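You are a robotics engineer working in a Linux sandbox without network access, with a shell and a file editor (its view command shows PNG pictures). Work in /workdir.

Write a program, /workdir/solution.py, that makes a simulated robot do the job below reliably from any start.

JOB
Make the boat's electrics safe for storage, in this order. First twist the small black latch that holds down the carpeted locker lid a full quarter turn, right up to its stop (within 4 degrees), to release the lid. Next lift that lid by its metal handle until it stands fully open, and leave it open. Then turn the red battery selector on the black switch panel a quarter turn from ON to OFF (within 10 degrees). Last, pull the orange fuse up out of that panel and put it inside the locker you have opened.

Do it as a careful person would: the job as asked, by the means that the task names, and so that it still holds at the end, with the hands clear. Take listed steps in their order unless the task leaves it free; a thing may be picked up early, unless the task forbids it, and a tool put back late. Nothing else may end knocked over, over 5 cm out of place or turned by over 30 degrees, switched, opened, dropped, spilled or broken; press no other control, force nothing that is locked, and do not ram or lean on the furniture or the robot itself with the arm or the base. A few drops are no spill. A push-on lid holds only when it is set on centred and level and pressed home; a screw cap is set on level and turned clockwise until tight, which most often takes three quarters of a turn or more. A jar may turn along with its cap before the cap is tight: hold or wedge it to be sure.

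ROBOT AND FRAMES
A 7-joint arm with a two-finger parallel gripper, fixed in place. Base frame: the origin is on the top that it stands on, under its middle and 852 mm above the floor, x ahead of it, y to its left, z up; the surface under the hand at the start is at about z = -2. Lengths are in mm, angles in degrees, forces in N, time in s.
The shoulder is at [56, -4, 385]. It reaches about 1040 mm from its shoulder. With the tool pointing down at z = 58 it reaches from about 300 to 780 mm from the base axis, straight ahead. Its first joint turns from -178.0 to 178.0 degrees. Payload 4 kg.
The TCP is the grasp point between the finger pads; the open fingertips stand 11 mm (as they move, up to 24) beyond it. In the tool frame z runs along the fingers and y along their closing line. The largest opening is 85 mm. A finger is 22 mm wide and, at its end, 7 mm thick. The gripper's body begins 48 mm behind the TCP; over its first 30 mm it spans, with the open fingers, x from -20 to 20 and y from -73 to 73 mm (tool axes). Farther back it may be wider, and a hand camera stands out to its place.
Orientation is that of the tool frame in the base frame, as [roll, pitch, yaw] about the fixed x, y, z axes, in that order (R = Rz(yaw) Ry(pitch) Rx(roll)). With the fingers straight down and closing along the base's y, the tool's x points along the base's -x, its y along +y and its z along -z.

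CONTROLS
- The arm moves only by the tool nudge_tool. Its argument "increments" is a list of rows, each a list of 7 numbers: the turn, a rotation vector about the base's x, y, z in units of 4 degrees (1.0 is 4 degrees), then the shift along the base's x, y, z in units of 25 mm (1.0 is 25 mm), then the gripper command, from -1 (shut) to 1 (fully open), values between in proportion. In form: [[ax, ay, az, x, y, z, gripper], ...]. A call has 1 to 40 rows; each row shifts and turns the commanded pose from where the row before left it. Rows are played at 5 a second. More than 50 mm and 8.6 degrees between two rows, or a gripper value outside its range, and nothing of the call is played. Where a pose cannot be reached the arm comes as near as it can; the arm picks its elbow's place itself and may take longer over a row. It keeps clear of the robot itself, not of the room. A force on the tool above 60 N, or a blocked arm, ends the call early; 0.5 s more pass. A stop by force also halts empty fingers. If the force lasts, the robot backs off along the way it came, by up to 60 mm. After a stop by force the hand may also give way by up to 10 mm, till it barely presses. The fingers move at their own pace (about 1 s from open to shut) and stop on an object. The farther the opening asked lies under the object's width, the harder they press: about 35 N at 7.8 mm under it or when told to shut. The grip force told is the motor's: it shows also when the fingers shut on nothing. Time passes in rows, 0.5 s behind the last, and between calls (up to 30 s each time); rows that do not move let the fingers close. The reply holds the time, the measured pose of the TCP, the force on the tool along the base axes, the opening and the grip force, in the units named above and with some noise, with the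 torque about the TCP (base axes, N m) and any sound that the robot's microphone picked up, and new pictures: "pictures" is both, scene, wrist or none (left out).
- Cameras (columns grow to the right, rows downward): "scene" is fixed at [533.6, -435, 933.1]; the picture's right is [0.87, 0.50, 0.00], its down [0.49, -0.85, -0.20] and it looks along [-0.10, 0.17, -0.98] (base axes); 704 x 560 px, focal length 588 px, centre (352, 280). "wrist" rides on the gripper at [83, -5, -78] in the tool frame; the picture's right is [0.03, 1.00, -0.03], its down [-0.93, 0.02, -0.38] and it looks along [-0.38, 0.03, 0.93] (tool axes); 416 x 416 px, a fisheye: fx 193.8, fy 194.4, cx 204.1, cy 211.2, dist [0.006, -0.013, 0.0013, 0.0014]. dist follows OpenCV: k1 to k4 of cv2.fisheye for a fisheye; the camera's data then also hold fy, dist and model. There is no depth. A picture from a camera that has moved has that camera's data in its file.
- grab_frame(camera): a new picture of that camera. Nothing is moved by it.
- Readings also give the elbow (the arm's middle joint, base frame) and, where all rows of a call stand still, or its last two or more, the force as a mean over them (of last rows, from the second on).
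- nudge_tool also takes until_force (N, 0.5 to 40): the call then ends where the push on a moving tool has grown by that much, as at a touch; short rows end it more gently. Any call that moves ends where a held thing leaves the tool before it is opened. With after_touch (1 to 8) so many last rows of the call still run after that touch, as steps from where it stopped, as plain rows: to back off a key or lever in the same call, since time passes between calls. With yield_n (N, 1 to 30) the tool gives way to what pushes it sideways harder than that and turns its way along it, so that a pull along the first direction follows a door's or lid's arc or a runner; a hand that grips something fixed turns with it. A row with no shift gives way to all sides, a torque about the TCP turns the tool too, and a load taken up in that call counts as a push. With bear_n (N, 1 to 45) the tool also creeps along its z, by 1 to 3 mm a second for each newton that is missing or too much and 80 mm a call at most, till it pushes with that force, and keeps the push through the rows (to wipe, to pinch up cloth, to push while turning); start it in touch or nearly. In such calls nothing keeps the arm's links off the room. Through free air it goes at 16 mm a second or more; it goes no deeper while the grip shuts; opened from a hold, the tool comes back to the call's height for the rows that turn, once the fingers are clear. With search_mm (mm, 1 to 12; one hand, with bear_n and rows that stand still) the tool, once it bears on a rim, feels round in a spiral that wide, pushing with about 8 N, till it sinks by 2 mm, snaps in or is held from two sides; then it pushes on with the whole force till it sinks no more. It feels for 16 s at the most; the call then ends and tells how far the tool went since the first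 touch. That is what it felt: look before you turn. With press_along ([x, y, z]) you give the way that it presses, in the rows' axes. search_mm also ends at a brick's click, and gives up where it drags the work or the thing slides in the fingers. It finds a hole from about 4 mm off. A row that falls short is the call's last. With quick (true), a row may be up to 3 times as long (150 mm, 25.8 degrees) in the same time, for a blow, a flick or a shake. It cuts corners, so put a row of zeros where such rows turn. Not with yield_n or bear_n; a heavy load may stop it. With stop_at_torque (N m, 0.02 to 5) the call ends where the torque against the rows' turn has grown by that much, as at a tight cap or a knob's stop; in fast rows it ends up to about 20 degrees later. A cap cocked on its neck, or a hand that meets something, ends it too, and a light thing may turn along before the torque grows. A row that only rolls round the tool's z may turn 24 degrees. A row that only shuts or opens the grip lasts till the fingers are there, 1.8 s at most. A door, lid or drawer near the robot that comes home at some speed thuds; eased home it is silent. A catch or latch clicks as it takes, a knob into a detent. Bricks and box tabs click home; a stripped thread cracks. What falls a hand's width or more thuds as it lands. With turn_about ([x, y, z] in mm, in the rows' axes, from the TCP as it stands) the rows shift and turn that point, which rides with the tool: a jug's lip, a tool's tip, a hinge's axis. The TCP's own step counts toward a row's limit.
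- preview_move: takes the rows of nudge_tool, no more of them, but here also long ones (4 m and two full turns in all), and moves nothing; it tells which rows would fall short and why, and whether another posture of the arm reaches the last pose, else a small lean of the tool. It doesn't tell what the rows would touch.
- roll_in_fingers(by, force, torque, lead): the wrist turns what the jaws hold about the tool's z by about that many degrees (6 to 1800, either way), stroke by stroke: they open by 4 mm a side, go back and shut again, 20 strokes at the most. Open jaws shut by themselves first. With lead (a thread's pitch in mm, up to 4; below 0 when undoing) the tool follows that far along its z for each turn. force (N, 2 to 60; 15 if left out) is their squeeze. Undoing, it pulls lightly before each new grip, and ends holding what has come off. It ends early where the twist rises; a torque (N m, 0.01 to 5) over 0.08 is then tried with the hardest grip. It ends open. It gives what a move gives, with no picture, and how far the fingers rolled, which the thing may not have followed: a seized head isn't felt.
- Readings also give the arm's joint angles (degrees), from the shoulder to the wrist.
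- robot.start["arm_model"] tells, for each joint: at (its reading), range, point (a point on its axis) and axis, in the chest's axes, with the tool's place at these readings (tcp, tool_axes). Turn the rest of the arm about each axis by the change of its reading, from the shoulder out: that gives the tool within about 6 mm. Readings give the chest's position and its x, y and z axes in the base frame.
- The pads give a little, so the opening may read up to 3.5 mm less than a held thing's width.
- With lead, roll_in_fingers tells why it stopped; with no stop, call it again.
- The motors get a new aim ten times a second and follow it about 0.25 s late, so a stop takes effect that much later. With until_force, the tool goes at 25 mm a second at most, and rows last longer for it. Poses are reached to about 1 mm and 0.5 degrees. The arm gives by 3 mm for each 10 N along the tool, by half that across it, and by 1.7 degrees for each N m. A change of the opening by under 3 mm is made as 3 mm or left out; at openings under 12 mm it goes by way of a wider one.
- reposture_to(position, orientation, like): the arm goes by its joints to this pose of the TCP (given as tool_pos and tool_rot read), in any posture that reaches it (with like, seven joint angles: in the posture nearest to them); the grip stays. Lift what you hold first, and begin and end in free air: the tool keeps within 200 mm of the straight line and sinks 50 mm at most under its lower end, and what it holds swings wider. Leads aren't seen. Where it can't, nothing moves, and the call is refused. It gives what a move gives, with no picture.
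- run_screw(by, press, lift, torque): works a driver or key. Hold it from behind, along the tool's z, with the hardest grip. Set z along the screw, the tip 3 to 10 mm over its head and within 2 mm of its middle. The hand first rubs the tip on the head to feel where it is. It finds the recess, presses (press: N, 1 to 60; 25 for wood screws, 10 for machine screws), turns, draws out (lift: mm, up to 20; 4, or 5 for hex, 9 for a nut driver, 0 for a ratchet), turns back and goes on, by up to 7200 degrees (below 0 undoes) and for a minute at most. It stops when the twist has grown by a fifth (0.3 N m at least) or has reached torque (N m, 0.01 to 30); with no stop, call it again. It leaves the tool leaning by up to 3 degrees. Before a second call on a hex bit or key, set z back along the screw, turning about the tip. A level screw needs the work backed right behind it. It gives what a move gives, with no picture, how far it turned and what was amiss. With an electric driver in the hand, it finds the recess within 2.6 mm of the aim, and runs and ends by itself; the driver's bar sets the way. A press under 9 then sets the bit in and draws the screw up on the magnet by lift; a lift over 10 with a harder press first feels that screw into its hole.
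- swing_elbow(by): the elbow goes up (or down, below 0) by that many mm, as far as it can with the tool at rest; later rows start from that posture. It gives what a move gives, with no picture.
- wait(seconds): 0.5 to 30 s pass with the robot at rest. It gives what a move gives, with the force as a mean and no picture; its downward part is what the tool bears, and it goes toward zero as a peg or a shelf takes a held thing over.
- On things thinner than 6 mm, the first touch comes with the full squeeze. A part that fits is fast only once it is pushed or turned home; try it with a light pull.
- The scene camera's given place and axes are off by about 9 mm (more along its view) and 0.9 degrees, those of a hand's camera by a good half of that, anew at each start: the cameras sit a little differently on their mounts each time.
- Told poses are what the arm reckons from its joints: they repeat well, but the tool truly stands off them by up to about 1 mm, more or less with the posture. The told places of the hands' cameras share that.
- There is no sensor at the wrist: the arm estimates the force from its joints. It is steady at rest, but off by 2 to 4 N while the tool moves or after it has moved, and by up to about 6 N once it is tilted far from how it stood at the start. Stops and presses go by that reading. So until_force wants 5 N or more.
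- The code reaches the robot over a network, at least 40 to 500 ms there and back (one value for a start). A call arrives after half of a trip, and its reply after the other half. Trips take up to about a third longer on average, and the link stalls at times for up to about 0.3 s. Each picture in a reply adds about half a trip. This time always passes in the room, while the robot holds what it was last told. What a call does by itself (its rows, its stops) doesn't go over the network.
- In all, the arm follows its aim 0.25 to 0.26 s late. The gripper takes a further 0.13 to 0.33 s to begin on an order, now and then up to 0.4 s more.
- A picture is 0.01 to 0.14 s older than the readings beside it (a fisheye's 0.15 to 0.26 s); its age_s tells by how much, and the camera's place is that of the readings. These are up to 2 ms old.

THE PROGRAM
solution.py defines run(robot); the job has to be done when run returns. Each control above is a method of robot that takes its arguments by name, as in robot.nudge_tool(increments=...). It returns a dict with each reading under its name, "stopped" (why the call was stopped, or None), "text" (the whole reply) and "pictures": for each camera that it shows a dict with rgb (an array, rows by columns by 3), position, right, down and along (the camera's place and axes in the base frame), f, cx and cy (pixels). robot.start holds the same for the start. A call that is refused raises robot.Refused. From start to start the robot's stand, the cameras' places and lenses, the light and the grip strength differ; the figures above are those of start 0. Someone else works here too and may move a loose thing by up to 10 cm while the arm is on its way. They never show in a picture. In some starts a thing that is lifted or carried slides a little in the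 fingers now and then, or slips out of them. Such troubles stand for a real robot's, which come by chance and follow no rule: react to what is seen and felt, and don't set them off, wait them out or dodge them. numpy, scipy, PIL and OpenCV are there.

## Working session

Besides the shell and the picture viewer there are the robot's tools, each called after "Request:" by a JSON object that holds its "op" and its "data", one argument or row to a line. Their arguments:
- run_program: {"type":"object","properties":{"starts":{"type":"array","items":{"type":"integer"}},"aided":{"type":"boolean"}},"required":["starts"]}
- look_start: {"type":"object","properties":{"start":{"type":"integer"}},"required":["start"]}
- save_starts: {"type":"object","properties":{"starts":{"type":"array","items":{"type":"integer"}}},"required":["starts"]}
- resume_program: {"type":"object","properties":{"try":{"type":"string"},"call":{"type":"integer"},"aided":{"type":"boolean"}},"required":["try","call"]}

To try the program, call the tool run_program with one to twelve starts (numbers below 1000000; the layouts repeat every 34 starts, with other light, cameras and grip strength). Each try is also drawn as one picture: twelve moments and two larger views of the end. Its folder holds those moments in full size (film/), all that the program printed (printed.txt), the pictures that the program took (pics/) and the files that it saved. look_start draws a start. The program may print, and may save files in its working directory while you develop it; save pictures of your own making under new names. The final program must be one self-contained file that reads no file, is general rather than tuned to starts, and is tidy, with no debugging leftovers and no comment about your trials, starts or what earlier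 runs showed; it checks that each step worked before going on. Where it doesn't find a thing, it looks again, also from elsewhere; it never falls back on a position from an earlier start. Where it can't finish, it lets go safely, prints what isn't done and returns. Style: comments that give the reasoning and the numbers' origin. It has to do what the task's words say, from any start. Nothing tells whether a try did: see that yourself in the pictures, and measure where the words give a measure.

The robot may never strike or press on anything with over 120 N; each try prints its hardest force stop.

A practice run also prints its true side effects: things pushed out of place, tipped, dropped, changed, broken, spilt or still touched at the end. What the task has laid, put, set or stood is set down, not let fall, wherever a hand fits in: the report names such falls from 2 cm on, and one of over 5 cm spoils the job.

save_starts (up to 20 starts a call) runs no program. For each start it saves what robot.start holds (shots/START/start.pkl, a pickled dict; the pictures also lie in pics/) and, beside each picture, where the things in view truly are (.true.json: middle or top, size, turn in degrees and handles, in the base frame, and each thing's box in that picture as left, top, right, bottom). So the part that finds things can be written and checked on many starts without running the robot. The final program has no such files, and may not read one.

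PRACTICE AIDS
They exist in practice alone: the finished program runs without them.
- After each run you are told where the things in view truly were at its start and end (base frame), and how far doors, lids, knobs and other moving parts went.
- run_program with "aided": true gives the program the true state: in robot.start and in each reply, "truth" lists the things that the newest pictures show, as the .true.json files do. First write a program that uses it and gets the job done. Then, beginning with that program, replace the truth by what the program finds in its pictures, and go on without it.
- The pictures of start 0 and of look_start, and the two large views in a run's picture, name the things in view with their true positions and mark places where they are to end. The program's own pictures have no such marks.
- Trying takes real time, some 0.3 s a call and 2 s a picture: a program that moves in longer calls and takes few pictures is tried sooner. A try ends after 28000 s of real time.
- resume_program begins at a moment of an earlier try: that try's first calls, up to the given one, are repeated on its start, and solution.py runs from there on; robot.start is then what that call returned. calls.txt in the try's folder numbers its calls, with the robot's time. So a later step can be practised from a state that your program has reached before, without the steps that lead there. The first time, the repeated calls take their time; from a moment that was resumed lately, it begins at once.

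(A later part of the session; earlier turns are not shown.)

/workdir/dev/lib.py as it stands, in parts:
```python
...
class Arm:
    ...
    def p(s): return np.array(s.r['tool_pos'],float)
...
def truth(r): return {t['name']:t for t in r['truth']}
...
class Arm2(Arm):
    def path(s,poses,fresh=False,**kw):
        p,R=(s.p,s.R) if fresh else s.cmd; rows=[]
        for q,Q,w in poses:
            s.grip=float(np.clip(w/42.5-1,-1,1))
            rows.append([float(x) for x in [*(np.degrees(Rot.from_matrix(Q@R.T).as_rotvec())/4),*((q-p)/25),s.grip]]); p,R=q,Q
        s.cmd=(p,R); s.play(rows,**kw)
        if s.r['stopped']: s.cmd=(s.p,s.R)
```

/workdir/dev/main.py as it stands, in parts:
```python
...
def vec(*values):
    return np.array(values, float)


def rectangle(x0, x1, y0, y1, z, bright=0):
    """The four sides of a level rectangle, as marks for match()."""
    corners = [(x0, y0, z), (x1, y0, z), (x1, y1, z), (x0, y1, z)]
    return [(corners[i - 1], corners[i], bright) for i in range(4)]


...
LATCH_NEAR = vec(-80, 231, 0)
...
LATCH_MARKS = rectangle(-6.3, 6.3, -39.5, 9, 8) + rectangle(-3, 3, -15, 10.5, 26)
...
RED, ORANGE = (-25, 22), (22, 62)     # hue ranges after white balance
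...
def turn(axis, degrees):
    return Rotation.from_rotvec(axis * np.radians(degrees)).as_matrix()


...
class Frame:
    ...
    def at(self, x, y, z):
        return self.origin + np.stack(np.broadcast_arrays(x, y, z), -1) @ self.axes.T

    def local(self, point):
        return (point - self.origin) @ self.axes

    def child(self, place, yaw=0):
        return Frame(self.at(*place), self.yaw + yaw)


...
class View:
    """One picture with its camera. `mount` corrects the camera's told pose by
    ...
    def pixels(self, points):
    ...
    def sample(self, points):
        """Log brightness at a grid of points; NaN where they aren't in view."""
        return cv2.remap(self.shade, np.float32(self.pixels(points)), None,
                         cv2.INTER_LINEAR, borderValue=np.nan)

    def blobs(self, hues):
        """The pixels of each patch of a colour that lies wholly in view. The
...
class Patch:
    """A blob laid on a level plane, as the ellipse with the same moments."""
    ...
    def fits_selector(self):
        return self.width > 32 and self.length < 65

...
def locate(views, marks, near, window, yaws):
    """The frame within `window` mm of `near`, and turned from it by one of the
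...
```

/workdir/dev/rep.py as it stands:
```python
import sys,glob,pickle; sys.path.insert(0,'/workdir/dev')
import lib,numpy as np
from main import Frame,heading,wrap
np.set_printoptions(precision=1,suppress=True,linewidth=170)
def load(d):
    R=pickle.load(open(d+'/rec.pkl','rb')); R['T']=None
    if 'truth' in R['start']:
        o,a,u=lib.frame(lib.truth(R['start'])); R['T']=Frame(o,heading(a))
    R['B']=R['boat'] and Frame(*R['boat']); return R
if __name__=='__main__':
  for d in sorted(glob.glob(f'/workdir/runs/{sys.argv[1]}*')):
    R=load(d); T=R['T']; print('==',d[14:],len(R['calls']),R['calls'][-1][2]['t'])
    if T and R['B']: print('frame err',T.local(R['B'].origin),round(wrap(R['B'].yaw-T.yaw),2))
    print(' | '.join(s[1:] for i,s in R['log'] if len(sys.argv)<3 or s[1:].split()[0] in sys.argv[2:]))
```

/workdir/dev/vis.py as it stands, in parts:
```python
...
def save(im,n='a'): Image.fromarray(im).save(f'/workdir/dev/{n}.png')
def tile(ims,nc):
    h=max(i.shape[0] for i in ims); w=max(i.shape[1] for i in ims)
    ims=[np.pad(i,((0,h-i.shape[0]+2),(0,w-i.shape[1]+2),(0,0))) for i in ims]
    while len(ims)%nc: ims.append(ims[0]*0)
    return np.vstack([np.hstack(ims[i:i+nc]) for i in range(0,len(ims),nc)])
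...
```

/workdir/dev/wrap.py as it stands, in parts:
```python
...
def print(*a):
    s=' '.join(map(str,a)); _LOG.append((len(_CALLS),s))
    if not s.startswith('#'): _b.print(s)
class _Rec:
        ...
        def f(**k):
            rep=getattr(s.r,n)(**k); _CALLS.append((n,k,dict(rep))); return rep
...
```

Request:
{"op": "run_program", "data": {
  "starts": [1,2,3,7,12,20],
  "aided": true
}}

```text
start 1: the program ran to its end; ended at 202 s after 102 calls; force stops 3, the hardest at 79 N; side effects: none; picture: runs/013_start1/film.png
truly, at the start (base frame, mm): locker latch middle [554.0, 180.0, 6.0], turned to 0.0 degrees (shut 0.0, open 90.0); deck locker lid middle [659.0, 269.0, -12.0], turned to -0.0 degrees (shut 0.0, open 100.0); battery switch middle [454.0, 338.0, 17.0], turned to 90.0 degrees (shut 0.0, open 90.0); orange fuse middle [297.0, 345.0, 21.0], turned -175.0 degrees; stern lamp switch middle [336.0, 354.0, 24.0], turned to -0.0 degrees (shut 0.0, open 36.0); locker lamp switch middle [381.0, 357.0, 24.0], turned to -0.0 degrees (shut 0.0, open 36.0); rivet setter lever middle [78.0, 243.0, 162.0], turned to -0.0 degrees (shut 0.0, open 45.0); mandrel tray middle [71.0, 307.0, 19.0], turned -175.0 degrees
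truly, at the end (base frame, mm): locker latch middle [545.0, 188.0, 6.0], turned to 90.0 degrees (shut 0.0, open 90.0); deck locker lid middle [782.0, 279.0, 105.0], turned to 100.0 degrees (shut 0.0, open 100.0); battery switch middle [454.0, 338.0, 17.0], turned to -0.0 degrees (shut 0.0, open 90.0); orange fuse middle [297.0, 345.0, 21.0], turned -175.0 degrees; lidded deck locker top [661.0, 269.0, -173.0], turned -175.0 degrees; stern lamp switch middle [336.0, 354.0, 24.0], turned to -0.0 degrees (shut 0.0, open 36.0); locker lamp switch middle [381.0, 357.0, 24.0], turned to -0.0 degrees (shut 0.0, open 36.0); mandrel tray middle [71.0, 307.0, 19.0], turned -175.0 degrees; rivet setter lever middle [78.0, 243.0, 162.0], turned to -0.0 degrees (shut 0.0, open 45.0); lift tab middle [-71.0, 286.0, 0.0], turned 169.0 degrees; gusset plate middle [-103.0, 332.0, -8.0], turned -139.0 degrees; blue rag middle [-85.0, 538.0, -3.0], its own corners [[21.0, 678.0, -3.0], [-216.0, 646.0, -2.0], [-187.0, 407.0, -3.0], [50.0, 438.0, -2.0]], 100% lying open
truly, parts that move: locker latch turns from 0 (shut) to 90 (open) degrees: 0 at the start, 0 to 90 on the way, 90 at the end; deck locker lid turns from 0 (shut) to 100 (open) degrees: -0 at the start, -0 to 100 on the way, 100 at the end; battery switch turns from 0 (shut) to 90 (open) degrees: 90 at the start, -0 to 90 on the way, -0 at the end; stern lamp switch turns from 0 (shut) to 36 (open) degrees: -0 at the start, -0 to -0 on the way, -0 at the end; locker lamp switch turns from 0 (shut) to 36 (open) degrees: -0 at the start, -0 to -0 on the way, -0 at the end; rivet setter lever turns from 0 (shut) to 45 (open) degrees: -0 at the start, -0 to -0 on the way, -0 at the end
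Stopped: the way into the locker is blocked. Not done: put the fuse in the locker.

start 2: the program ran to its end; ended at 221 s after 111 calls; force stops 0; side effects: none; picture: runs/013_start2/film.png
truly, at the start (base frame, mm): locker latch middle [471.0, -349.0, 12.0], turned to 0.0 degrees (shut 0.0, open 90.0); deck locker lid middle [606.0, -375.0, -5.0], turned to -0.0 degrees (shut 0.0, open 100.0); battery switch middle [531.0, -172.0, 23.0], turned to 90.0 degrees (shut 0.0, open 90.0); orange fuse middle [439.0, -45.0, 28.0], turned 133.0 degrees; locker lamp switch middle [501.0, -102.0, 31.0], turned to -0.0 degrees (shut 0.0, open 36.0); stern lamp switch middle [470.0, -70.0, 31.0], turned to -0.0 degrees (shut 0.0, open 36.0); rivet setter lever middle [223.0, 63.0, 169.0], turned to -0.0 degrees (shut 0.0, open 45.0); mandrel tray middle [268.0, 108.0, 25.0], turned 133.0 degrees
truly, at the end (base frame, mm): locker latch middle [471.0, -336.0, 12.0], turned to 90.0 degrees (shut 0.0, open 90.0); deck locker lid middle [690.0, -465.0, 111.0], turned to 100.0 degrees (shut 0.0, open 100.0); battery switch middle [531.0, -172.0, 23.0], turned to -0.0 degrees (shut 0.0, open 90.0); orange fuse middle [572.0, -408.0, -155.0], turned -137.0 degrees; lidded deck locker top [606.0, -376.0, -167.0], turned 133.0 degrees; locker lamp switch middle [501.0, -102.0, 31.0], turned to -0.0 degrees (shut 0.0, open 36.0); stern lamp switch middle [470.0, -70.0, 31.0], turned to -0.0 degrees (shut 0.0, open 36.0)
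truly, parts that move: locker latch turns from 0 (shut) to 90 (open) degrees: 0 at the start, 0 to 90 on the way, 90 at the end; deck locker lid turns from 0 (shut) to 100 (open) degrees: -0 at the start, -0 to 100 on the way, 100 at the end; battery switch turns from 0 (shut) to 90 (open) degrees: 90 at the start, 0 to 90 on the way, -0 at the end; locker lamp switch turns from 0 (shut) to 36 (open) degrees: -0 at the start, -0 to -0 on the way, -0 at the end; stern lamp switch turns from 0 (shut) to 36 (open) degrees: -0 at the start, -0 to -0 on the way, -0 at the end; rivet setter lever turns from 0 (shut) to 45 (open) degrees: -0 at the start, -0 to -0 on the way, -0 at the end
Done: latch released, lid open, battery off, fuse in the locker.

start 3: the program ran to its end; ended at 351 s after 233 calls; force stops 0; side effects: none; picture: runs/013_start3/film.png
truly, at the start (base frame, mm): locker latch middle [455.0, -285.0, 9.0], turned to 0.0 degrees (shut 0.0, open 90.0); deck locker lid middle [590.0, -312.0, -9.0], turned to -0.0 degrees (shut 0.0, open 100.0); battery switch middle [516.0, -109.0, 20.0], turned to 90.0 degrees (shut 0.0, open 90.0); orange fuse middle [424.0, 18.0, 24.0], turned 133.0 degrees; locker lamp switch middle [486.0, -39.0, 27.0], turned to -0.0 degrees (shut 0.0, open 36.0); stern lamp switch middle [455.0, -7.0, 27.0], turned to -0.0 degrees (shut 0.0, open 36.0); rivet setter lever middle [208.0, 126.0, 165.0], turned to -0.0 degrees (shut 0.0, open 45.0)
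truly, at the end (base frame, mm): locker latch middle [456.0, -273.0, 9.0], turned to 90.0 degrees (shut 0.0, open 90.0); deck locker lid middle [675.0, -402.0, 108.0], turned to 100.0 degrees (shut 0.0, open 100.0); battery switch middle [516.0, -109.0, 20.0], turned to -0.0 degrees (shut 0.0, open 90.0); orange fuse middle [340.0, -55.0, 2.0], turned -9.0 degrees; lidded deck locker top [591.0, -313.0, -170.0], turned 133.0 degrees; stern lamp switch middle [455.0, -7.0, 27.0], turned to -0.0 degrees (shut 0.0, open 36.0); locker lamp switch middle [486.0, -39.0, 27.0], turned to -0.0 degrees (shut 0.0, open 36.0); rivet setter lever middle [208.0, 126.0, 165.0], turned to -0.0 degrees (shut 0.0, open 45.0); mandrel tray middle [253.0, 172.0, 22.0], turned 133.0 degrees; marker pen middle [114.0, 137.0, 3.0], turned 134.0 degrees; lift tab middle [130.0, 296.0, 3.0], turned 173.0 degrees
truly, parts that move: locker latch turns from 0 (shut) to 90 (open) degrees: 0 at the start, 0 to 90 on the way, 90 at the end; deck locker lid turns from 0 (shut) to 100 (open) degrees: -0 at the start, -0 to 100 on the way, 100 at the end; battery switch turns from 0 (shut) to 90 (open) degrees: 90 at the start, -0 to 90 on the way, -0 at the end; locker lamp switch turns from 0 (shut) to 36 (open) degrees: -0 at the start, -0 to -0 on the way, -0 at the end; stern lamp switch turns from 0 (shut) to 36 (open) degrees: -0 at the start, -0 to -0 on the way, -0 at the end; rivet setter lever turns from 0 (shut) to 45 (open) degrees: -0 at the start, -0 to -0 on the way, -0 at the end
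Stopped: the fuse keeps slipping from the fingers. Not done: put the fuse in the locker.

start 7: the program ran to its end; ended at 167 s after 103 calls; force stops 2, the hardest at 69 N; side effects: none; picture: runs/013_start7/film.png
truly, at the start (base frame, mm): locker latch middle [306.0, 460.0, 9.0], turned to 0.0 degrees (shut 0.0, open 90.0); deck locker lid middle [337.0, 594.0, -8.0], turned to -0.0 degrees (shut 0.0, open 100.0); battery switch middle [132.0, 528.0, 20.0], turned to 90.0 degrees (shut 0.0, open 90.0); orange fuse middle [1.0, 440.0, 24.0], turned -139.0 degrees
truly, at the end (base frame, mm): locker latch middle [293.0, 461.0, 9.0], turned to 90.0 degrees (shut 0.0, open 90.0); deck locker lid middle [430.0, 676.0, 108.0], turned to 100.0 degrees (shut 0.0, open 100.0); battery switch middle [132.0, 528.0, 20.0], turned to -0.0 degrees (shut 0.0, open 90.0); orange fuse middle [1.0, 440.0, 24.0], turned -139.0 degrees; lidded deck locker top [338.0, 595.0, -170.0], turned -139.0 degrees; stern lamp switch middle [27.0, 470.0, 28.0], turned to -0.0 degrees (shut 0.0, open 36.0); locker lamp switch middle [61.0, 500.0, 28.0], turned to -0.0 degrees (shut 0.0, open 36.0); mandrel tray middle [-158.0, 275.0, 22.0], turned -139.0 degrees; rivet setter lever middle [-115.0, 228.0, 165.0], turned to -0.0 degrees (shut 0.0, open 45.0); marker pen middle [-137.0, 121.0, 3.0], turned -131.0 degrees; gusset plate middle [-273.0, 218.0, -5.0], turned -118.0 degrees; blue rag middle [-421.0, 368.0, 1.0], its own corners [[-419.0, 543.0, 1.0], [-591.0, 377.0, 1.0], [-425.0, 202.0, 1.0], [-253.0, 368.0, 1.0]], 100% lying open; gusset plate middle [-340.0, 173.0, -5.0], turned -121.0 degrees
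truly, parts that move: locker latch turns from 0 (shut) to 90 (open) degrees: 0 at the start, 0 to 90 on the way, 90 at the end; deck locker lid turns from 0 (shut) to 100 (open) degrees: -0 at the start, -0 to 100 on the way, 100 at the end; battery switch turns from 0 (shut) to 90 (open) degrees: 90 at the start, -0 to 90 on the way, -0 at the end; locker lamp switch turns from 0 (shut) to 36 (open) degrees: -0 at the start, -0 to -0 on the way, -0 at the end; stern lamp switch turns from 0 (shut) to 36 (open) degrees: -0 at the start, -0 to -0 on the way, -0 at the end; rivet setter lever turns from 0 (shut) to 45 (open) degrees: -0 at the start, -0 to -0 on the way, -0 at the end
Stopped: the way into the locker is blocked. Not done: put the fuse in the locker.

start 12: the program ran to its end; ended at 221 s after 111 calls; force stops 0; side effects: none; picture: runs/013_start12/film.png
truly, at the start (base frame, mm): locker latch middle [325.0, 430.0, 12.0], turned to 0.0 degrees (shut 0.0, open 90.0); deck locker lid middle [361.0, 563.0, -5.0], turned to -0.0 degrees (shut 0.0, open 100.0); battery switch middle [153.0, 504.0, 23.0], turned to 90.0 degrees (shut 0.0, open 90.0); orange fuse middle [19.0, 421.0, 27.0], turned -141.0 degrees; locker lamp switch middle [81.0, 478.0, 31.0], turned to -0.0 degrees (shut 0.0, open 36.0); stern lamp switch middle [46.0, 450.0, 31.0], turned to -0.0 degrees (shut 0.0, open 36.0); rivet setter lever middle [-104.0, 213.0, 168.0], turned to -0.0 degrees (shut 0.0, open 45.0); mandrel tray middle [-146.0, 262.0, 25.0], turned -141.0 degrees
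truly, at the end (base frame, mm): locker latch middle [312.0, 432.0, 12.0], turned to 90.0 degrees (shut 0.0, open 90.0); deck locker lid middle [457.0, 640.0, 111.0], turned to 100.0 degrees (shut 0.0, open 100.0); battery switch middle [153.0, 504.0, 23.0], turned to -0.0 degrees (shut 0.0, open 90.0); orange fuse middle [390.0, 527.0, -155.0], turned -51.0 degrees; lidded deck locker top [362.0, 564.0, -167.0], turned -141.0 degrees; locker lamp switch middle [81.0, 478.0, 31.0], turned to -0.0 degrees (shut 0.0, open 36.0); stern lamp switch middle [46.0, 450.0, 31.0], turned to -0.0 degrees (shut 0.0, open 36.0)
truly, parts that move: locker latch turns from 0 (shut) to 90 (open) degrees: 0 at the start, 0 to 90 on the way, 90 at the end; deck locker lid turns from 0 (shut) to 100 (open) degrees: -0 at the start, -0 to 100 on the way, 100 at the end; battery switch turns from 0 (shut) to 90 (open) degrees: 90 at the start, -0 to 90 on the way, -0 at the end; locker lamp switch turns from 0 (shut) to 36 (open) degrees: -0 at the start, -0 to -0 on the way, -0 at the end; stern lamp switch turns from 0 (shut) to 36 (open) degrees: -0 at the start, -0 to -0 on the way, -0 at the end; rivet setter lever turns from 0 (shut) to 45 (open) degrees: -0 at the start, -0 to -0 on the way, -0 at the end
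Done: latch released, lid open, battery off, fuse in the locker.

start 20: the program ran to its end; ended at 186 s after 111 calls; force stops 0; side effects: none; picture: runs/013_start20/film.png
truly, at the start (base frame, mm): locker latch middle [310.0, 455.0, 9.0], turned to 0.0 degrees (shut 0.0, open 90.0); deck locker lid middle [339.0, 590.0, -9.0], turned to -0.0 degrees (shut 0.0, open 100.0); battery switch middle [135.0, 520.0, 20.0], turned to 90.0 degrees (shut 0.0, open 90.0); orange fuse middle [6.0, 430.0, 24.0], turned -138.0 degrees; stern lamp switch middle [31.0, 460.0, 27.0], turned to -0.0 degrees (shut 0.0, open 36.0); rivet setter lever middle [-106.0, 216.0, 165.0], turned to -0.0 degrees (shut 0.0, open 45.0); mandrel tray middle [-151.0, 262.0, 22.0], turned -138.0 degrees
truly, at the end (base frame, mm): locker latch middle [298.0, 456.0, 9.0], turned to 90.0 degrees (shut 0.0, open 90.0); deck locker lid middle [431.0, 673.0, 108.0], turned to 100.0 degrees (shut 0.0, open 100.0); battery switch middle [135.0, 520.0, 20.0], turned to -0.0 degrees (shut 0.0, open 90.0); orange fuse middle [371.0, 555.0, -158.0], turned -67.0 degrees; lidded deck locker top [340.0, 591.0, -170.0], turned -138.0 degrees; locker lamp switch middle [65.0, 490.0, 27.0], turned to -0.0 degrees (shut 0.0, open 36.0); stern lamp switch middle [31.0, 460.0, 27.0], turned to -0.0 degrees (shut 0.0, open 36.0)
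truly, parts that move: locker latch turns from 0 (shut) to 90 (open) degrees: 0 at the start, 0 to 90 on the way, 90 at the end; deck locker lid turns from 0 (shut) to 100 (open) degrees: -0 at the start, -0 to 100 on the way, 100 at the end; battery switch turns from 0 (shut) to 90 (open) degrees: 90 at the start, -0 to 90 on the way, -0 at the end; stern lamp switch turns from 0 (shut) to 36 (open) degrees: -0 at the start, -0 to -0 on the way, -0 at the end; rivet setter lever turns from 0 (shut) to 45 (open) degrees: -0 at the start, -0 to -0 on the way, -0 at the end; locker lamp switch turns from 0 (shut) to 36 (open) degrees: -0 at the start, -0 to -0 on the way, -0 at the end
Done: latch released, lid open, battery off, fuse in the locker.
```

```bash
cd /workdir; python dev/rep.py 013 fuse put | cut -c1-600; cat > dev/calls.py <<'E'
import sys; sys.path.insert(0,'/workdir/dev')
from rep import *
R=load('/workdir/runs/'+sys.argv[1]); T=R['T'] or R['B']
i0=[i for i,s in R['log'] if s.startswith('#'+sys.argv[2])][0]
for i in range(i0+int(sys.argv[3]),min(len(R['calls']),i0+int(sys.argv[4]))):
    n,k,r=R['calls'][i]; f=lib.truth(r).get('orange fuse') if 'truth' in r else None
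    print(i,len(k['increments']),T.local(np.array(r['tool_pos'])),np.array(r['contact_force'])@T.axes,r['gripper_width'],r['grasp_force'],f and (T.local(np.array(f['centre'])).round().tolist(),f['tilt']),(r['stopped'] or '')[:75])
E
python dev/calls.py 013_start1 fuse 3 12;python dev/calls.py 013_start7 fuse 3 8; python dev/calls.py 013_start2 fuse 3 7;  python dev/calls.py 013_start3 fuse 3 11
```

```text
== 013_start1 102 201.6
frame err [-1.5  0.5 -0.4] -0.07
fuse [106.4 464.3  28.3] 19.7 19.9
== 013_start12 111 221.0
frame err [ 1.7 -0.1  0.1] 0.22
fuse [106.4 464.5  30.3] 19.3 19.7 | put True [ -46.  110. -107.] | fuse [ -45.9  110.  -153.6] 16.0 17.2
== 013_start2 111 221.1
frame err [ 0.4  0.3 -0.4] 0.26
fuse [106.5 464.2  29.9] 20.6 20.9 | put True [ -47.  110. -107.] | fuse [ -45.8  110.4 -154.6] 15.4 17.4
== 013_start20 111 185.8
frame err [-0.9  1.3 -0.8] 0.21
fuse [107.7 463.5  29. ] 19.8 20.0 | put True [ -45.  110. -108.] | fuse [ -45.3  109.8 -156.4] 16.0 17.5
== 013_start3 233 351.0
frame err [ 0.4  0.7 -0.2] 0.07
fuse [105.3 464.4  29.5] 19.5 19.6 | put False [-45. 464.  85.] | fuse [ -5.3 472.    3. ] 20.7 24.8 | fuse [ -5.7 471.6   6.1] 20.8 23.9 | put False [ -6. 471.  85.] | fuse [ -5.8 471.5   5.5] 20.0 23.9 | put False [ -6. 472.  85.] | fuse [ -5.4 471.6   4.7] 20.3 24.6 | put False [ -5. 471.  85.] | fuse [ -4.7 470.3   6.2] 20.3 23.8 | put False [ -5. 471.  85.] | fuse [ -4.5 470.2   5.6] 20.2 24.2 | put False [ -4. 470.  85.] | fuse [ -4.4 470.4   5.1] 20.5 23.9 | put False [ -5. 470.  84.] | fuse [ -4.5 470.    5.7] 20.3 24.1 | put False [ -5. 470.  85.]
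== 013_start7 103 167.3
frame err [-0.4  1.  -0.2] 0.09
fuse [106.1 463.7  27.2] 19.8 19.9
88 12 [104.9 465.1  40.7] [0.5 1.  0.3] 38.3 0.0 ([105.0, 465.0, 26.0], 0) 
89 1 [105.  465.3  40.8] [2.4 0.7 0.5] 18.7 38.1 ([105.0, 465.0, 26.0], 0) 
90 11 [105.2 465.3  41. ] [-0.1  0.2  2. ] 18.7 37.4 ([105.0, 465.0, 26.0], 0) stopped in row 11: the force on the tool passed its limit at 67 N (the read
91 2 [105.2 465.3  41.1] [ 1.5  1.  -0.5] 18.7 38.0 ([105.0, 465.0, 26.0], 0) stopped in row 2: the force on the tool passed its limit at 78 N (the readi
92 1 [105.2 465.3  41. ] [-0.2  0.9  1.9] 18.7 37.5 ([105.0, 465.0, 26.0], 0) 
93 2 [105.2 465.3  41.1] [0.2 1.1 2.6] 18.7 37.6 ([105.0, 465.0, 26.0], 0) stopped in row 2: the force on the tool passed its limit at 79 N (the readi
94 1 [105.2 465.3  41. ] [-1.7  1.6  0.1] 18.7 37.9 ([105.0, 465.0, 26.0], 0) 
95 1 [105.2 465.3  40.9] [1.1 1.  0.6] 18.7 37.5 ([105.0, 465.0, 26.0], 0) 
96 40 [105.2 465.3  40.8] [-0.1  1.1  2.4] 18.7 38.5 ([105.0, 465.0, 26.0], 0) stopped in row 3: the force on the tool changed by as much as was asked; th
89 12 [104.9 465.6  39.6] [-1.   0.7  2.4] 37.5 0.0 ([105.0, 465.0, 26.0], 0) 
90 1 [104.7 465.6  39.6] [ 0.3 -1.6  6.8] 18.8 76.6 ([105.0, 465.0, 26.0], 0) 
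91 10 [104.9 465.8  40.6] [ 16.1 -11.  -53.1] 18.8 76.2 ([105.0, 465.0, 26.0], 0) 
92 2 [105.  465.9  40.7] [-2.4  1.6  2.1] 18.8 76.7 ([105.0, 465.0, 26.0], 0) stopped in row 2: the force on the tool passed its limit at 69 N (the readi
93 1 [104.9 465.8  40.6] [ 2.  -1.1  2.7] 18.8 76.2 ([105.0, 465.0, 26.0], 0) 
88 12 [104.9 465.4  42.7] [ 0.2 -0.4  0.4] 37.4 0.1 ([105.0, 465.0, 27.0], 0) 
89 1 [104.6 465.6  44.2] [-1.9  0.3  4.2] 16.1 80.9 ([105.0, 465.0, 27.0], 0) 
90 11 [105.  465.7  72.6] [ 0.2 -0.8  0.4] 16.1 80.7 ([105.0, 465.0, 55.0], 1) 
91 1 [104.6 466.   84.6] [-1.1 -1.  -0.5] 16.1 81.0 ([105.0, 465.0, 67.0], 1) 
88 12 [105.6 464.9  42. ] [ 0.7  0.3 -0.1] 37.6 0.1 ([105.0, 465.0, 26.0], 0) 
89 1 [105.  464.8  44. ] [-0.3  0.4  2.3] 16.0 94.8 ([105.0, 465.0, 26.0], 0) 
90 11 [106.1 464.5  72.3] [-0.5  1.  -2. ] 16.0 94.8 ([106.0, 465.0, 54.0], 0) 
91 1 [106.  465.3  85. ] [ 2.6 -0.5 -2.4] 16.0 94.4 ([106.0, 465.0, 67.0], 0) 
92 1 [106.  464.9  84.9] [ 2.4 -0.6 -2.6] 16.0 94.8 ([106.0, 465.0, 67.0], 0) 
93 13 [-45.8 465.   84.8] [ 2.3  0.6 -0.3] 0.0 28.3 ([-10.0, 474.0, 5.0], 82) stopped in row 13: the held thing left the tool; the commanded pose is now 
94 1 [-45.7 465.   84.8] [ 1.8  0.3 -0.4] 0.0 75.1 ([-8.0, 471.0, 4.0], 90) 
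95 1 [-45.8 465.   94.2] [ 1.5  0.3 -3. ] 0.0 75.6 ([-8.0, 471.0, 4.0], 90) 
```

```bash
cd /workdir; python dev/calls.py 013_start3 put 12 22; cat > dev/t8.py <<'E'
import sys; sys.path.insert(0,'dev')
from rep import *; from main import *; import vis
ims=[]
for d in ('013_start3','013_start2','013_start20'):
    R=load('runs/'+d); T=R['T']
    for i,s in R['log'][:]:
        if s.startswith('#fuse') and (d!='013_start3' or len(ims)<4):
            r=R['calls'][i-1][2]; v=View(r,'wrist',R['mount']); c=np.array(lib.truth(r)['orange fuse']['centre']); x,y=v.pixels(c).round().astype(int)
            im=cv2.resize(r['pictures']['wrist']['rgb'][y-30:y+30,x-30:x+30],None,fx=4,fy=4,interpolation=cv2.INTER_CUBIC)
            for b in v.blobs(ORANGE): cv2.polylines(im,[cv2.convexHull(np.int32((b-[x-30,y-30])*4+2))],True,(0,255,255))
            ims.append(im)
vis.save(vis.tile(ims,4))
E
python dev/t8.py
```

```text
107 1 [-82.2 110.5 144.4] [ 1.3 -0.  -0.1] 0.0 74.8 ([-8.0, 471.0, 4.0], 90) 
108 1 [-82.5 110.3 144.4] [ 1.3 -0.1 -0.1] 0.0 75.3 ([-8.0, 471.0, 4.0], 90) 
109 6 [-133.5  281.1  145. ] [ 2.2 -1.4 -0.9] 0.0 75.2 ([-8.0, 471.0, 4.0], 90) 
110 1 [-133.2  280.   144.7] [ 1.3  1.2 -1.2] 0.0 75.2 ([-8.0, 471.0, 4.0], 90) 
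111 1 [-133.1  280.1  144.6] [ 1.3  1.2 -1.1] 0.0 75.6 ([-8.0, 471.0, 4.0], 90) 
112 2 [-82.6 280.6 144.5] [ 0.3  1.2 -0.2] 0.0 74.8 ([-8.0, 471.0, 4.0], 90) 
113 1 [-82.7 280.7 144.7] [ 0.4  0.7 -1.1] 0.0 74.9 ([-8.0, 471.0, 4.0], 90) 
114 1 [-82.6 280.6 144.6] [ 0.5  0.7 -1.1] 0.0 75.0 ([-8.0, 471.0, 4.0], 90) 
115 5 [-133.5  430.6  145.3] [ 1.6 -0.5 -1.9] 0.0 75.5 ([-8.0, 471.0, 4.0], 90) 
116 1 [-133.4  430.6  144.8] [ 1.4 -0.2 -0.5] 0.0 75.1 ([-8.0, 471.0, 4.0], 90) 
```

View /workdir/dev/a.png

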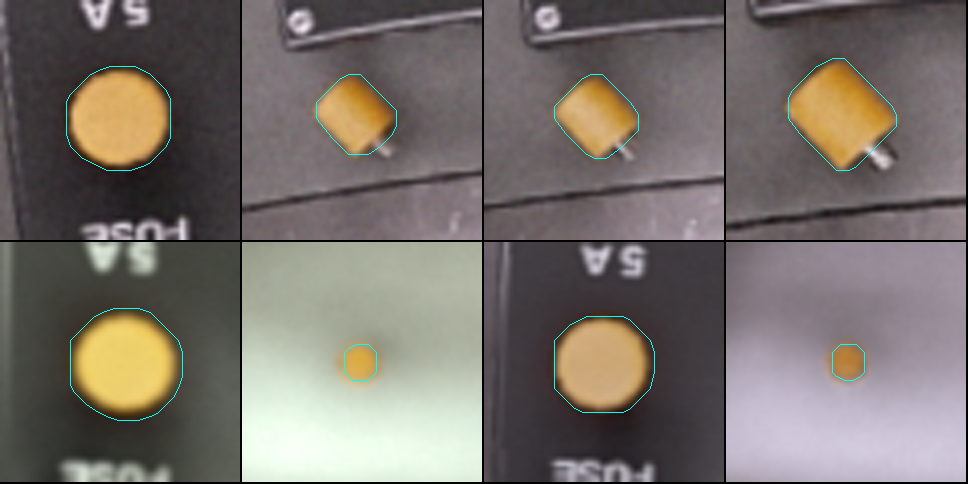

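```bash
cd /workdir; python dev/calls.py 013_start3 put 30 39; python dev/rep.py 013 cal lid latch hook seat locker sel | cut -c1-420
```

```text
125 1 [-88.5 465.  144.6] [1.2 0.5 0.1] 0.0 75.4 ([-8.0, 471.0, 4.0], 90) 
126 1 [-88.6 465.1 144.6] [1.2 0.5 0. ] 0.0 74.6 ([-8.0, 471.0, 4.0], 90) 
127 1 [-88.6 465.1 144.5] [1.2 0.5 0. ] 38.0 0.1 ([-8.0, 471.0, 4.0], 90) 
128 22 [ -6.1 472.5 145.4] [ 0.9 -0.3 -0.7] 38.0 0.2 ([-8.0, 471.0, 4.0], 90) 
129 4 [ -5.9 472.3  53.1] [1.9 1.4 0.2] 38.0 0.0 ([-8.0, 471.0, 4.0], 90) 
130 12 [ -5.8 472.3  34.5] [2.1 1.4 1.8] 38.0 0.0 ([-8.0, 471.0, 4.0], 90) stopped in row 9: the force on the tool changed by as much as was asked; th
131 1 [ -5.9 472.4  37.2] [ 1.9 -0.6 -1.4] 38.0 0.1 ([-8.0, 471.0, 4.0], 90) 
132 1 [ -5.8 472.4  37.1] [ 1.8 -0.7 -1.5] 0.0 75.8 ([-8.0, 471.0, 4.0], 90) 
133 10 [ -5.8 472.   67.1] [ 1.3 -0.  -1.7] 0.0 75.7 ([-8.0, 471.0, 4.0], 90) 
== 013_start1 102 201.6
frame err [-1.5  0.5 -0.4] -0.07
cal [ 0.4 -0.2 -0.  -5.7 -0.9 -1.6] 443 467 | lid 0.3 0.72 [ 40.2 180.   32. ] | latch 0.6 [-80.8 230.7   0. ] 0.8 | latch 0.68 [-79.3 231.3   0. ] 89.3 | hook [ 94.  105.9] | seat 5 100.8 | locker 0.45 [  0.2 109.2 -18. ] | sel 0.83 [ 85.8 307.9   0. ] -2.2 | sel 0.97 [ 86.  308.1   0. ] 88.5
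== 013_start12 111 221.0
frame err [ 1.7 -0.1  0.1] 0.22
cal [-0.   0.2  0.  -1.6 -1.2  8.6] 413 425 | lid 0.27 0.7 [ 40.  180.7  32. ] | latch 0.6 [-79.7 231.    0. ] 0.0 | latch 0.64 [-80.5 230.2   0. ] 90.8 | hook [ 95.  104.5] | seat 5 100.6 | locker 0.62 [ -0.7 109.7 -18. ] | sel 0.82 [ 86.3 308.2   0. ] 0.8 | sel 0.94 [ 85.6 308.5   0. ] 89.2
== 013_start2 111 221.1
frame err [ 0.4  0.3 -0.4] 0.26
cal [-0.3  0.2 -0.4 -1.1 -1.3  4.7] 409 413 | lid 0.22 0.64 [ 40. 181.  32.] | latch 0.56 [-80.8 232.8   0. ] 1.5 | latch 0.69 [-79.8 232.5   0. ] 88.5 | hook [ 93. 105.] | seat 5 100.6 | locker 0.31 [ -1.  110.5 -18. ] | sel 0.72 [ 86.9 308.8   0. ] 6.8 | sel 0.97 [ 85.8 308.8   0. ] 90.8
== 013_start20 111 185.8
frame err [-0.9  1.3 -0.8] 0.21
cal [ 0.1 -0.1 -0.   1.9  2.  -6. ] 504 523 | lid 0.23 0.72 [ 40.5 179.5  32. ] | latch 0.58 [-78.5 230.3   0. ] 0.8 | latch 0.66 [-79.7 230.8   0. ] 89.2 | hook [ 94.  105.2] | seat 5 101.0 | locker 0.49 [  0.2 109.3 -18. ] | sel 0.68 [ 86.9 307.8   0. ] -0.8 | sel 0.96 [ 86.8 307.3   0. ] 88.5
== 013_start3 233 351.0
frame err [ 0.4  0.7 -0.2] 0.07
cal [-0.1  0.1  0.7 -7.   5.   7.7] 413 435 | lid 0.33 0.74 [ 40. 180.  32.] | latch 0.59 [-80.2 231.    0. ] 0.8 | latch 0.69 [-80.5 231.3   0. ] 89.2 | hook [ 99.  105.7] | seat 5 100.7 | locker 0.5 [ -0.3 109.5 -18. ] | sel 0.8 [ 85.2 307.7   0. ] -1.5 | sel 0.99 [ 85.5 307.8   0. ] 89.2
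== 013_start7 103 167.3
frame err [-0.4  1.  -0.2] 0.09
cal [ 0.6  0.  -0.1 -3.5  2.2  8.8] 480 498 | lid 0.33 0.76 [ 39.  179.5  32. ] | latch 0.59 [-80.7 231.2   0. ] 0.0 | latch 0.68 [-80.2 231.5   0. ] 89.2 | hook [ 94.  105.9] | seat 5 95.2 | seat 8 100.8 | locker 0.68 [ -0.2 109.  -18. ] | sel 0.89 [ 85.4 307.9   0. ] -1.5 | sel 0.93 [ 85.5 307.6   0. ] 88.5
```

```bash
cd /workdir; cat > dev/t9.py <<'E'
import sys; sys.path.insert(0,'dev')
from rep import *; from main import *; import vis,main
def per(views,marks,origins,yaw,c,h):
    axes=turn(Z,yaw); out=[]; W=[]
    for start,end,bright in marks:
        along=axes@(vec(*end)-start); L=np.linalg.norm(along); side=np.cross(Z,along)/L*h
        pts=origins[:,None]+np.linspace(start,end,max(5,int(L/2)))@axes.T
        for v in views:
            m=v.sample(pts); st=np.nan_to_num([m-v.sample(pts+w) for w in(side,-side)])
            out.append(np.abs(np.tanh(st/c).mean(2)).mean(0)); W.append(L**.5)
    return np.array(out),np.array(W)
res={}
SM=[((0,7,39),(0,19,39),3)]*2+rectangle(-5.3,5.3,-21,21,39)
for d in sorted(glob.glob('runs/013*')):
    R=load(d); B=R['B']; T=R['T']; k=0; j=0
    for i,s in R['log']:
        P=[r for n,_,r in R['calls'][:i] if r['pictures']]
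        if s.startswith('#sel'):
            v=View(P[-1],'wrist',R['mount']); disc=[p for p in (Patch(v,b,B.origin[2]+22) for b in v.blobs(RED)) if p.fits_selector()][0]
            f,sc=locate([v],SM,B.child(B.local(disc.centre)*[1,1,0]),2,np.arange(-45,136,3)); print(T.local(disc.centre)[:2],T.local(f.origin)[:2],round(f.yaw-B.yaw,1),round(sc,2),end=' | ' if j==0 else '\n'); j+=1
        if not s.startswith('#latch'): continue
        V=[View(r,'wrist',R['mount']) for r in P[-2:]]; g=np.arange(-8,8.1,.5); O=B.child(LATCH_NEAR).at(*np.meshgrid(g,g),0).reshape(-1,3); yaws=np.r_[-9:9:1,9:81:3,81:100:1]
        for c,h in((.15,1.5),(.3,1.5),(.3,1)):
            A=[per(V,LATCH_MARKS,O,B.yaw+y,c,h) for y in yaws]; W=A[0][1]; A=np.array([a[0] for a in A])
            for n,S in(('sqrtL',np.einsum('ymo,m->yo',A,W/W.sum())),('eq',A.mean(1)),('geo',np.exp(np.log(A+.05).mean(1)))):
                y,o=np.unravel_index(S.argmax(),S.shape); e=T.local(O)-LATCH_NEAR
                wrong=(abs(yaws-90*k)[:,None]>10)|(np.hypot(e[:,0],e[:,1])>3.5)[None]
                res.setdefault((c,h,n),[]).append([S.max(),S[wrong].max(),S[wrong].max()/S.max(),S[abs(yaws-90*k)>20].max()/S.max(),*e[o,:2],yaws[y]-90*k])
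        k+=1
np.set_printoptions(precision=2)
for k,v in res.items(): v=np.array(v); print(k,'min',v[:,0].min().round(2),'wrong',v[:,1:4].max(0),'err',v[:,4:].mean(0),abs(v[:,4:]).max(0))
E
python dev/t9.py
```

```text
[ 84.7 308.3] [ 84.2 308.3] -0.8 0.64 | [ 84.9 308.5] [ 85.4 309.2] 90.0 0.58
[ 86.8 308.4] [ 86.3 307.4] -0.8 0.67 | [ 86.1 308.6] [ 86.6 309.1] 91.5 0.57
[ 85.9 309.5] [ 84.7 308.5] 0.0 0.61 | [ 84.8 309.5] [ 85.6 309.7] 90.8 0.6
[ 84.8 309.4] [ 84.1 310.6] 0.8 0.59 | [ 84.8 309. ] [ 85.5 309.2] 91.5 0.62
[ 85.1 308.5] [ 85.9 308.3] 0.0 0.65 | [ 85.5 308.5] [ 86.  309.3] 90.7 0.61
[ 84.5 309.1] [ 85.5 308.1] 0.8 0.68 | [ 84.6 308.8] [ 85.9 309. ] 90.8 0.61
(0.15, 1.5, 'sqrtL') min 0.55 wrong [0.61 0.92 0.79] err [-0.54  0.8   0.  ] [1.7  1.91 1.  ]
(0.15, 1.5, 'eq') min 0.54 wrong [0.52 0.92 0.85] err [-0.5   0.59 -0.17] [1.7  1.42 1.  ]
(0.15, 1.5, 'geo') min 0.55 wrong [0.53 0.93 0.71] err [-0.41  0.59  0.  ] [1.7  1.42 1.  ]
(0.3, 1.5, 'sqrtL') min 0.4 wrong [0.51 0.95 0.78] err [-0.58  0.71  0.17] [1.78 1.91 1.  ]
(0.3, 1.5, 'eq') min 0.39 wrong [0.42 0.93 0.84] err [-0.5   0.59  0.17] [1.7  1.91 1.  ]
(0.3, 1.5, 'geo') min 0.41 wrong [0.41 0.91 0.68] err [-0.45  0.55  0.17] [1.7  1.42 1.  ]
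(0.3, 1, 'sqrtL') min 0.34 wrong [0.48 1.   0.85] err [-0.87  1.    0.  ] [1.28 3.55 1.  ]
(0.3, 1, 'eq') min 0.34 wrong [0.4  0.96 0.83] err [-0.91  0.71 -0.08] [1.78 2.   1.  ]
(0.3, 1, 'geo') min 0.36 wrong [0.35 0.85 0.7 ] err [-0.74  0.42  0.42] [1.7 2.  2. ]
```

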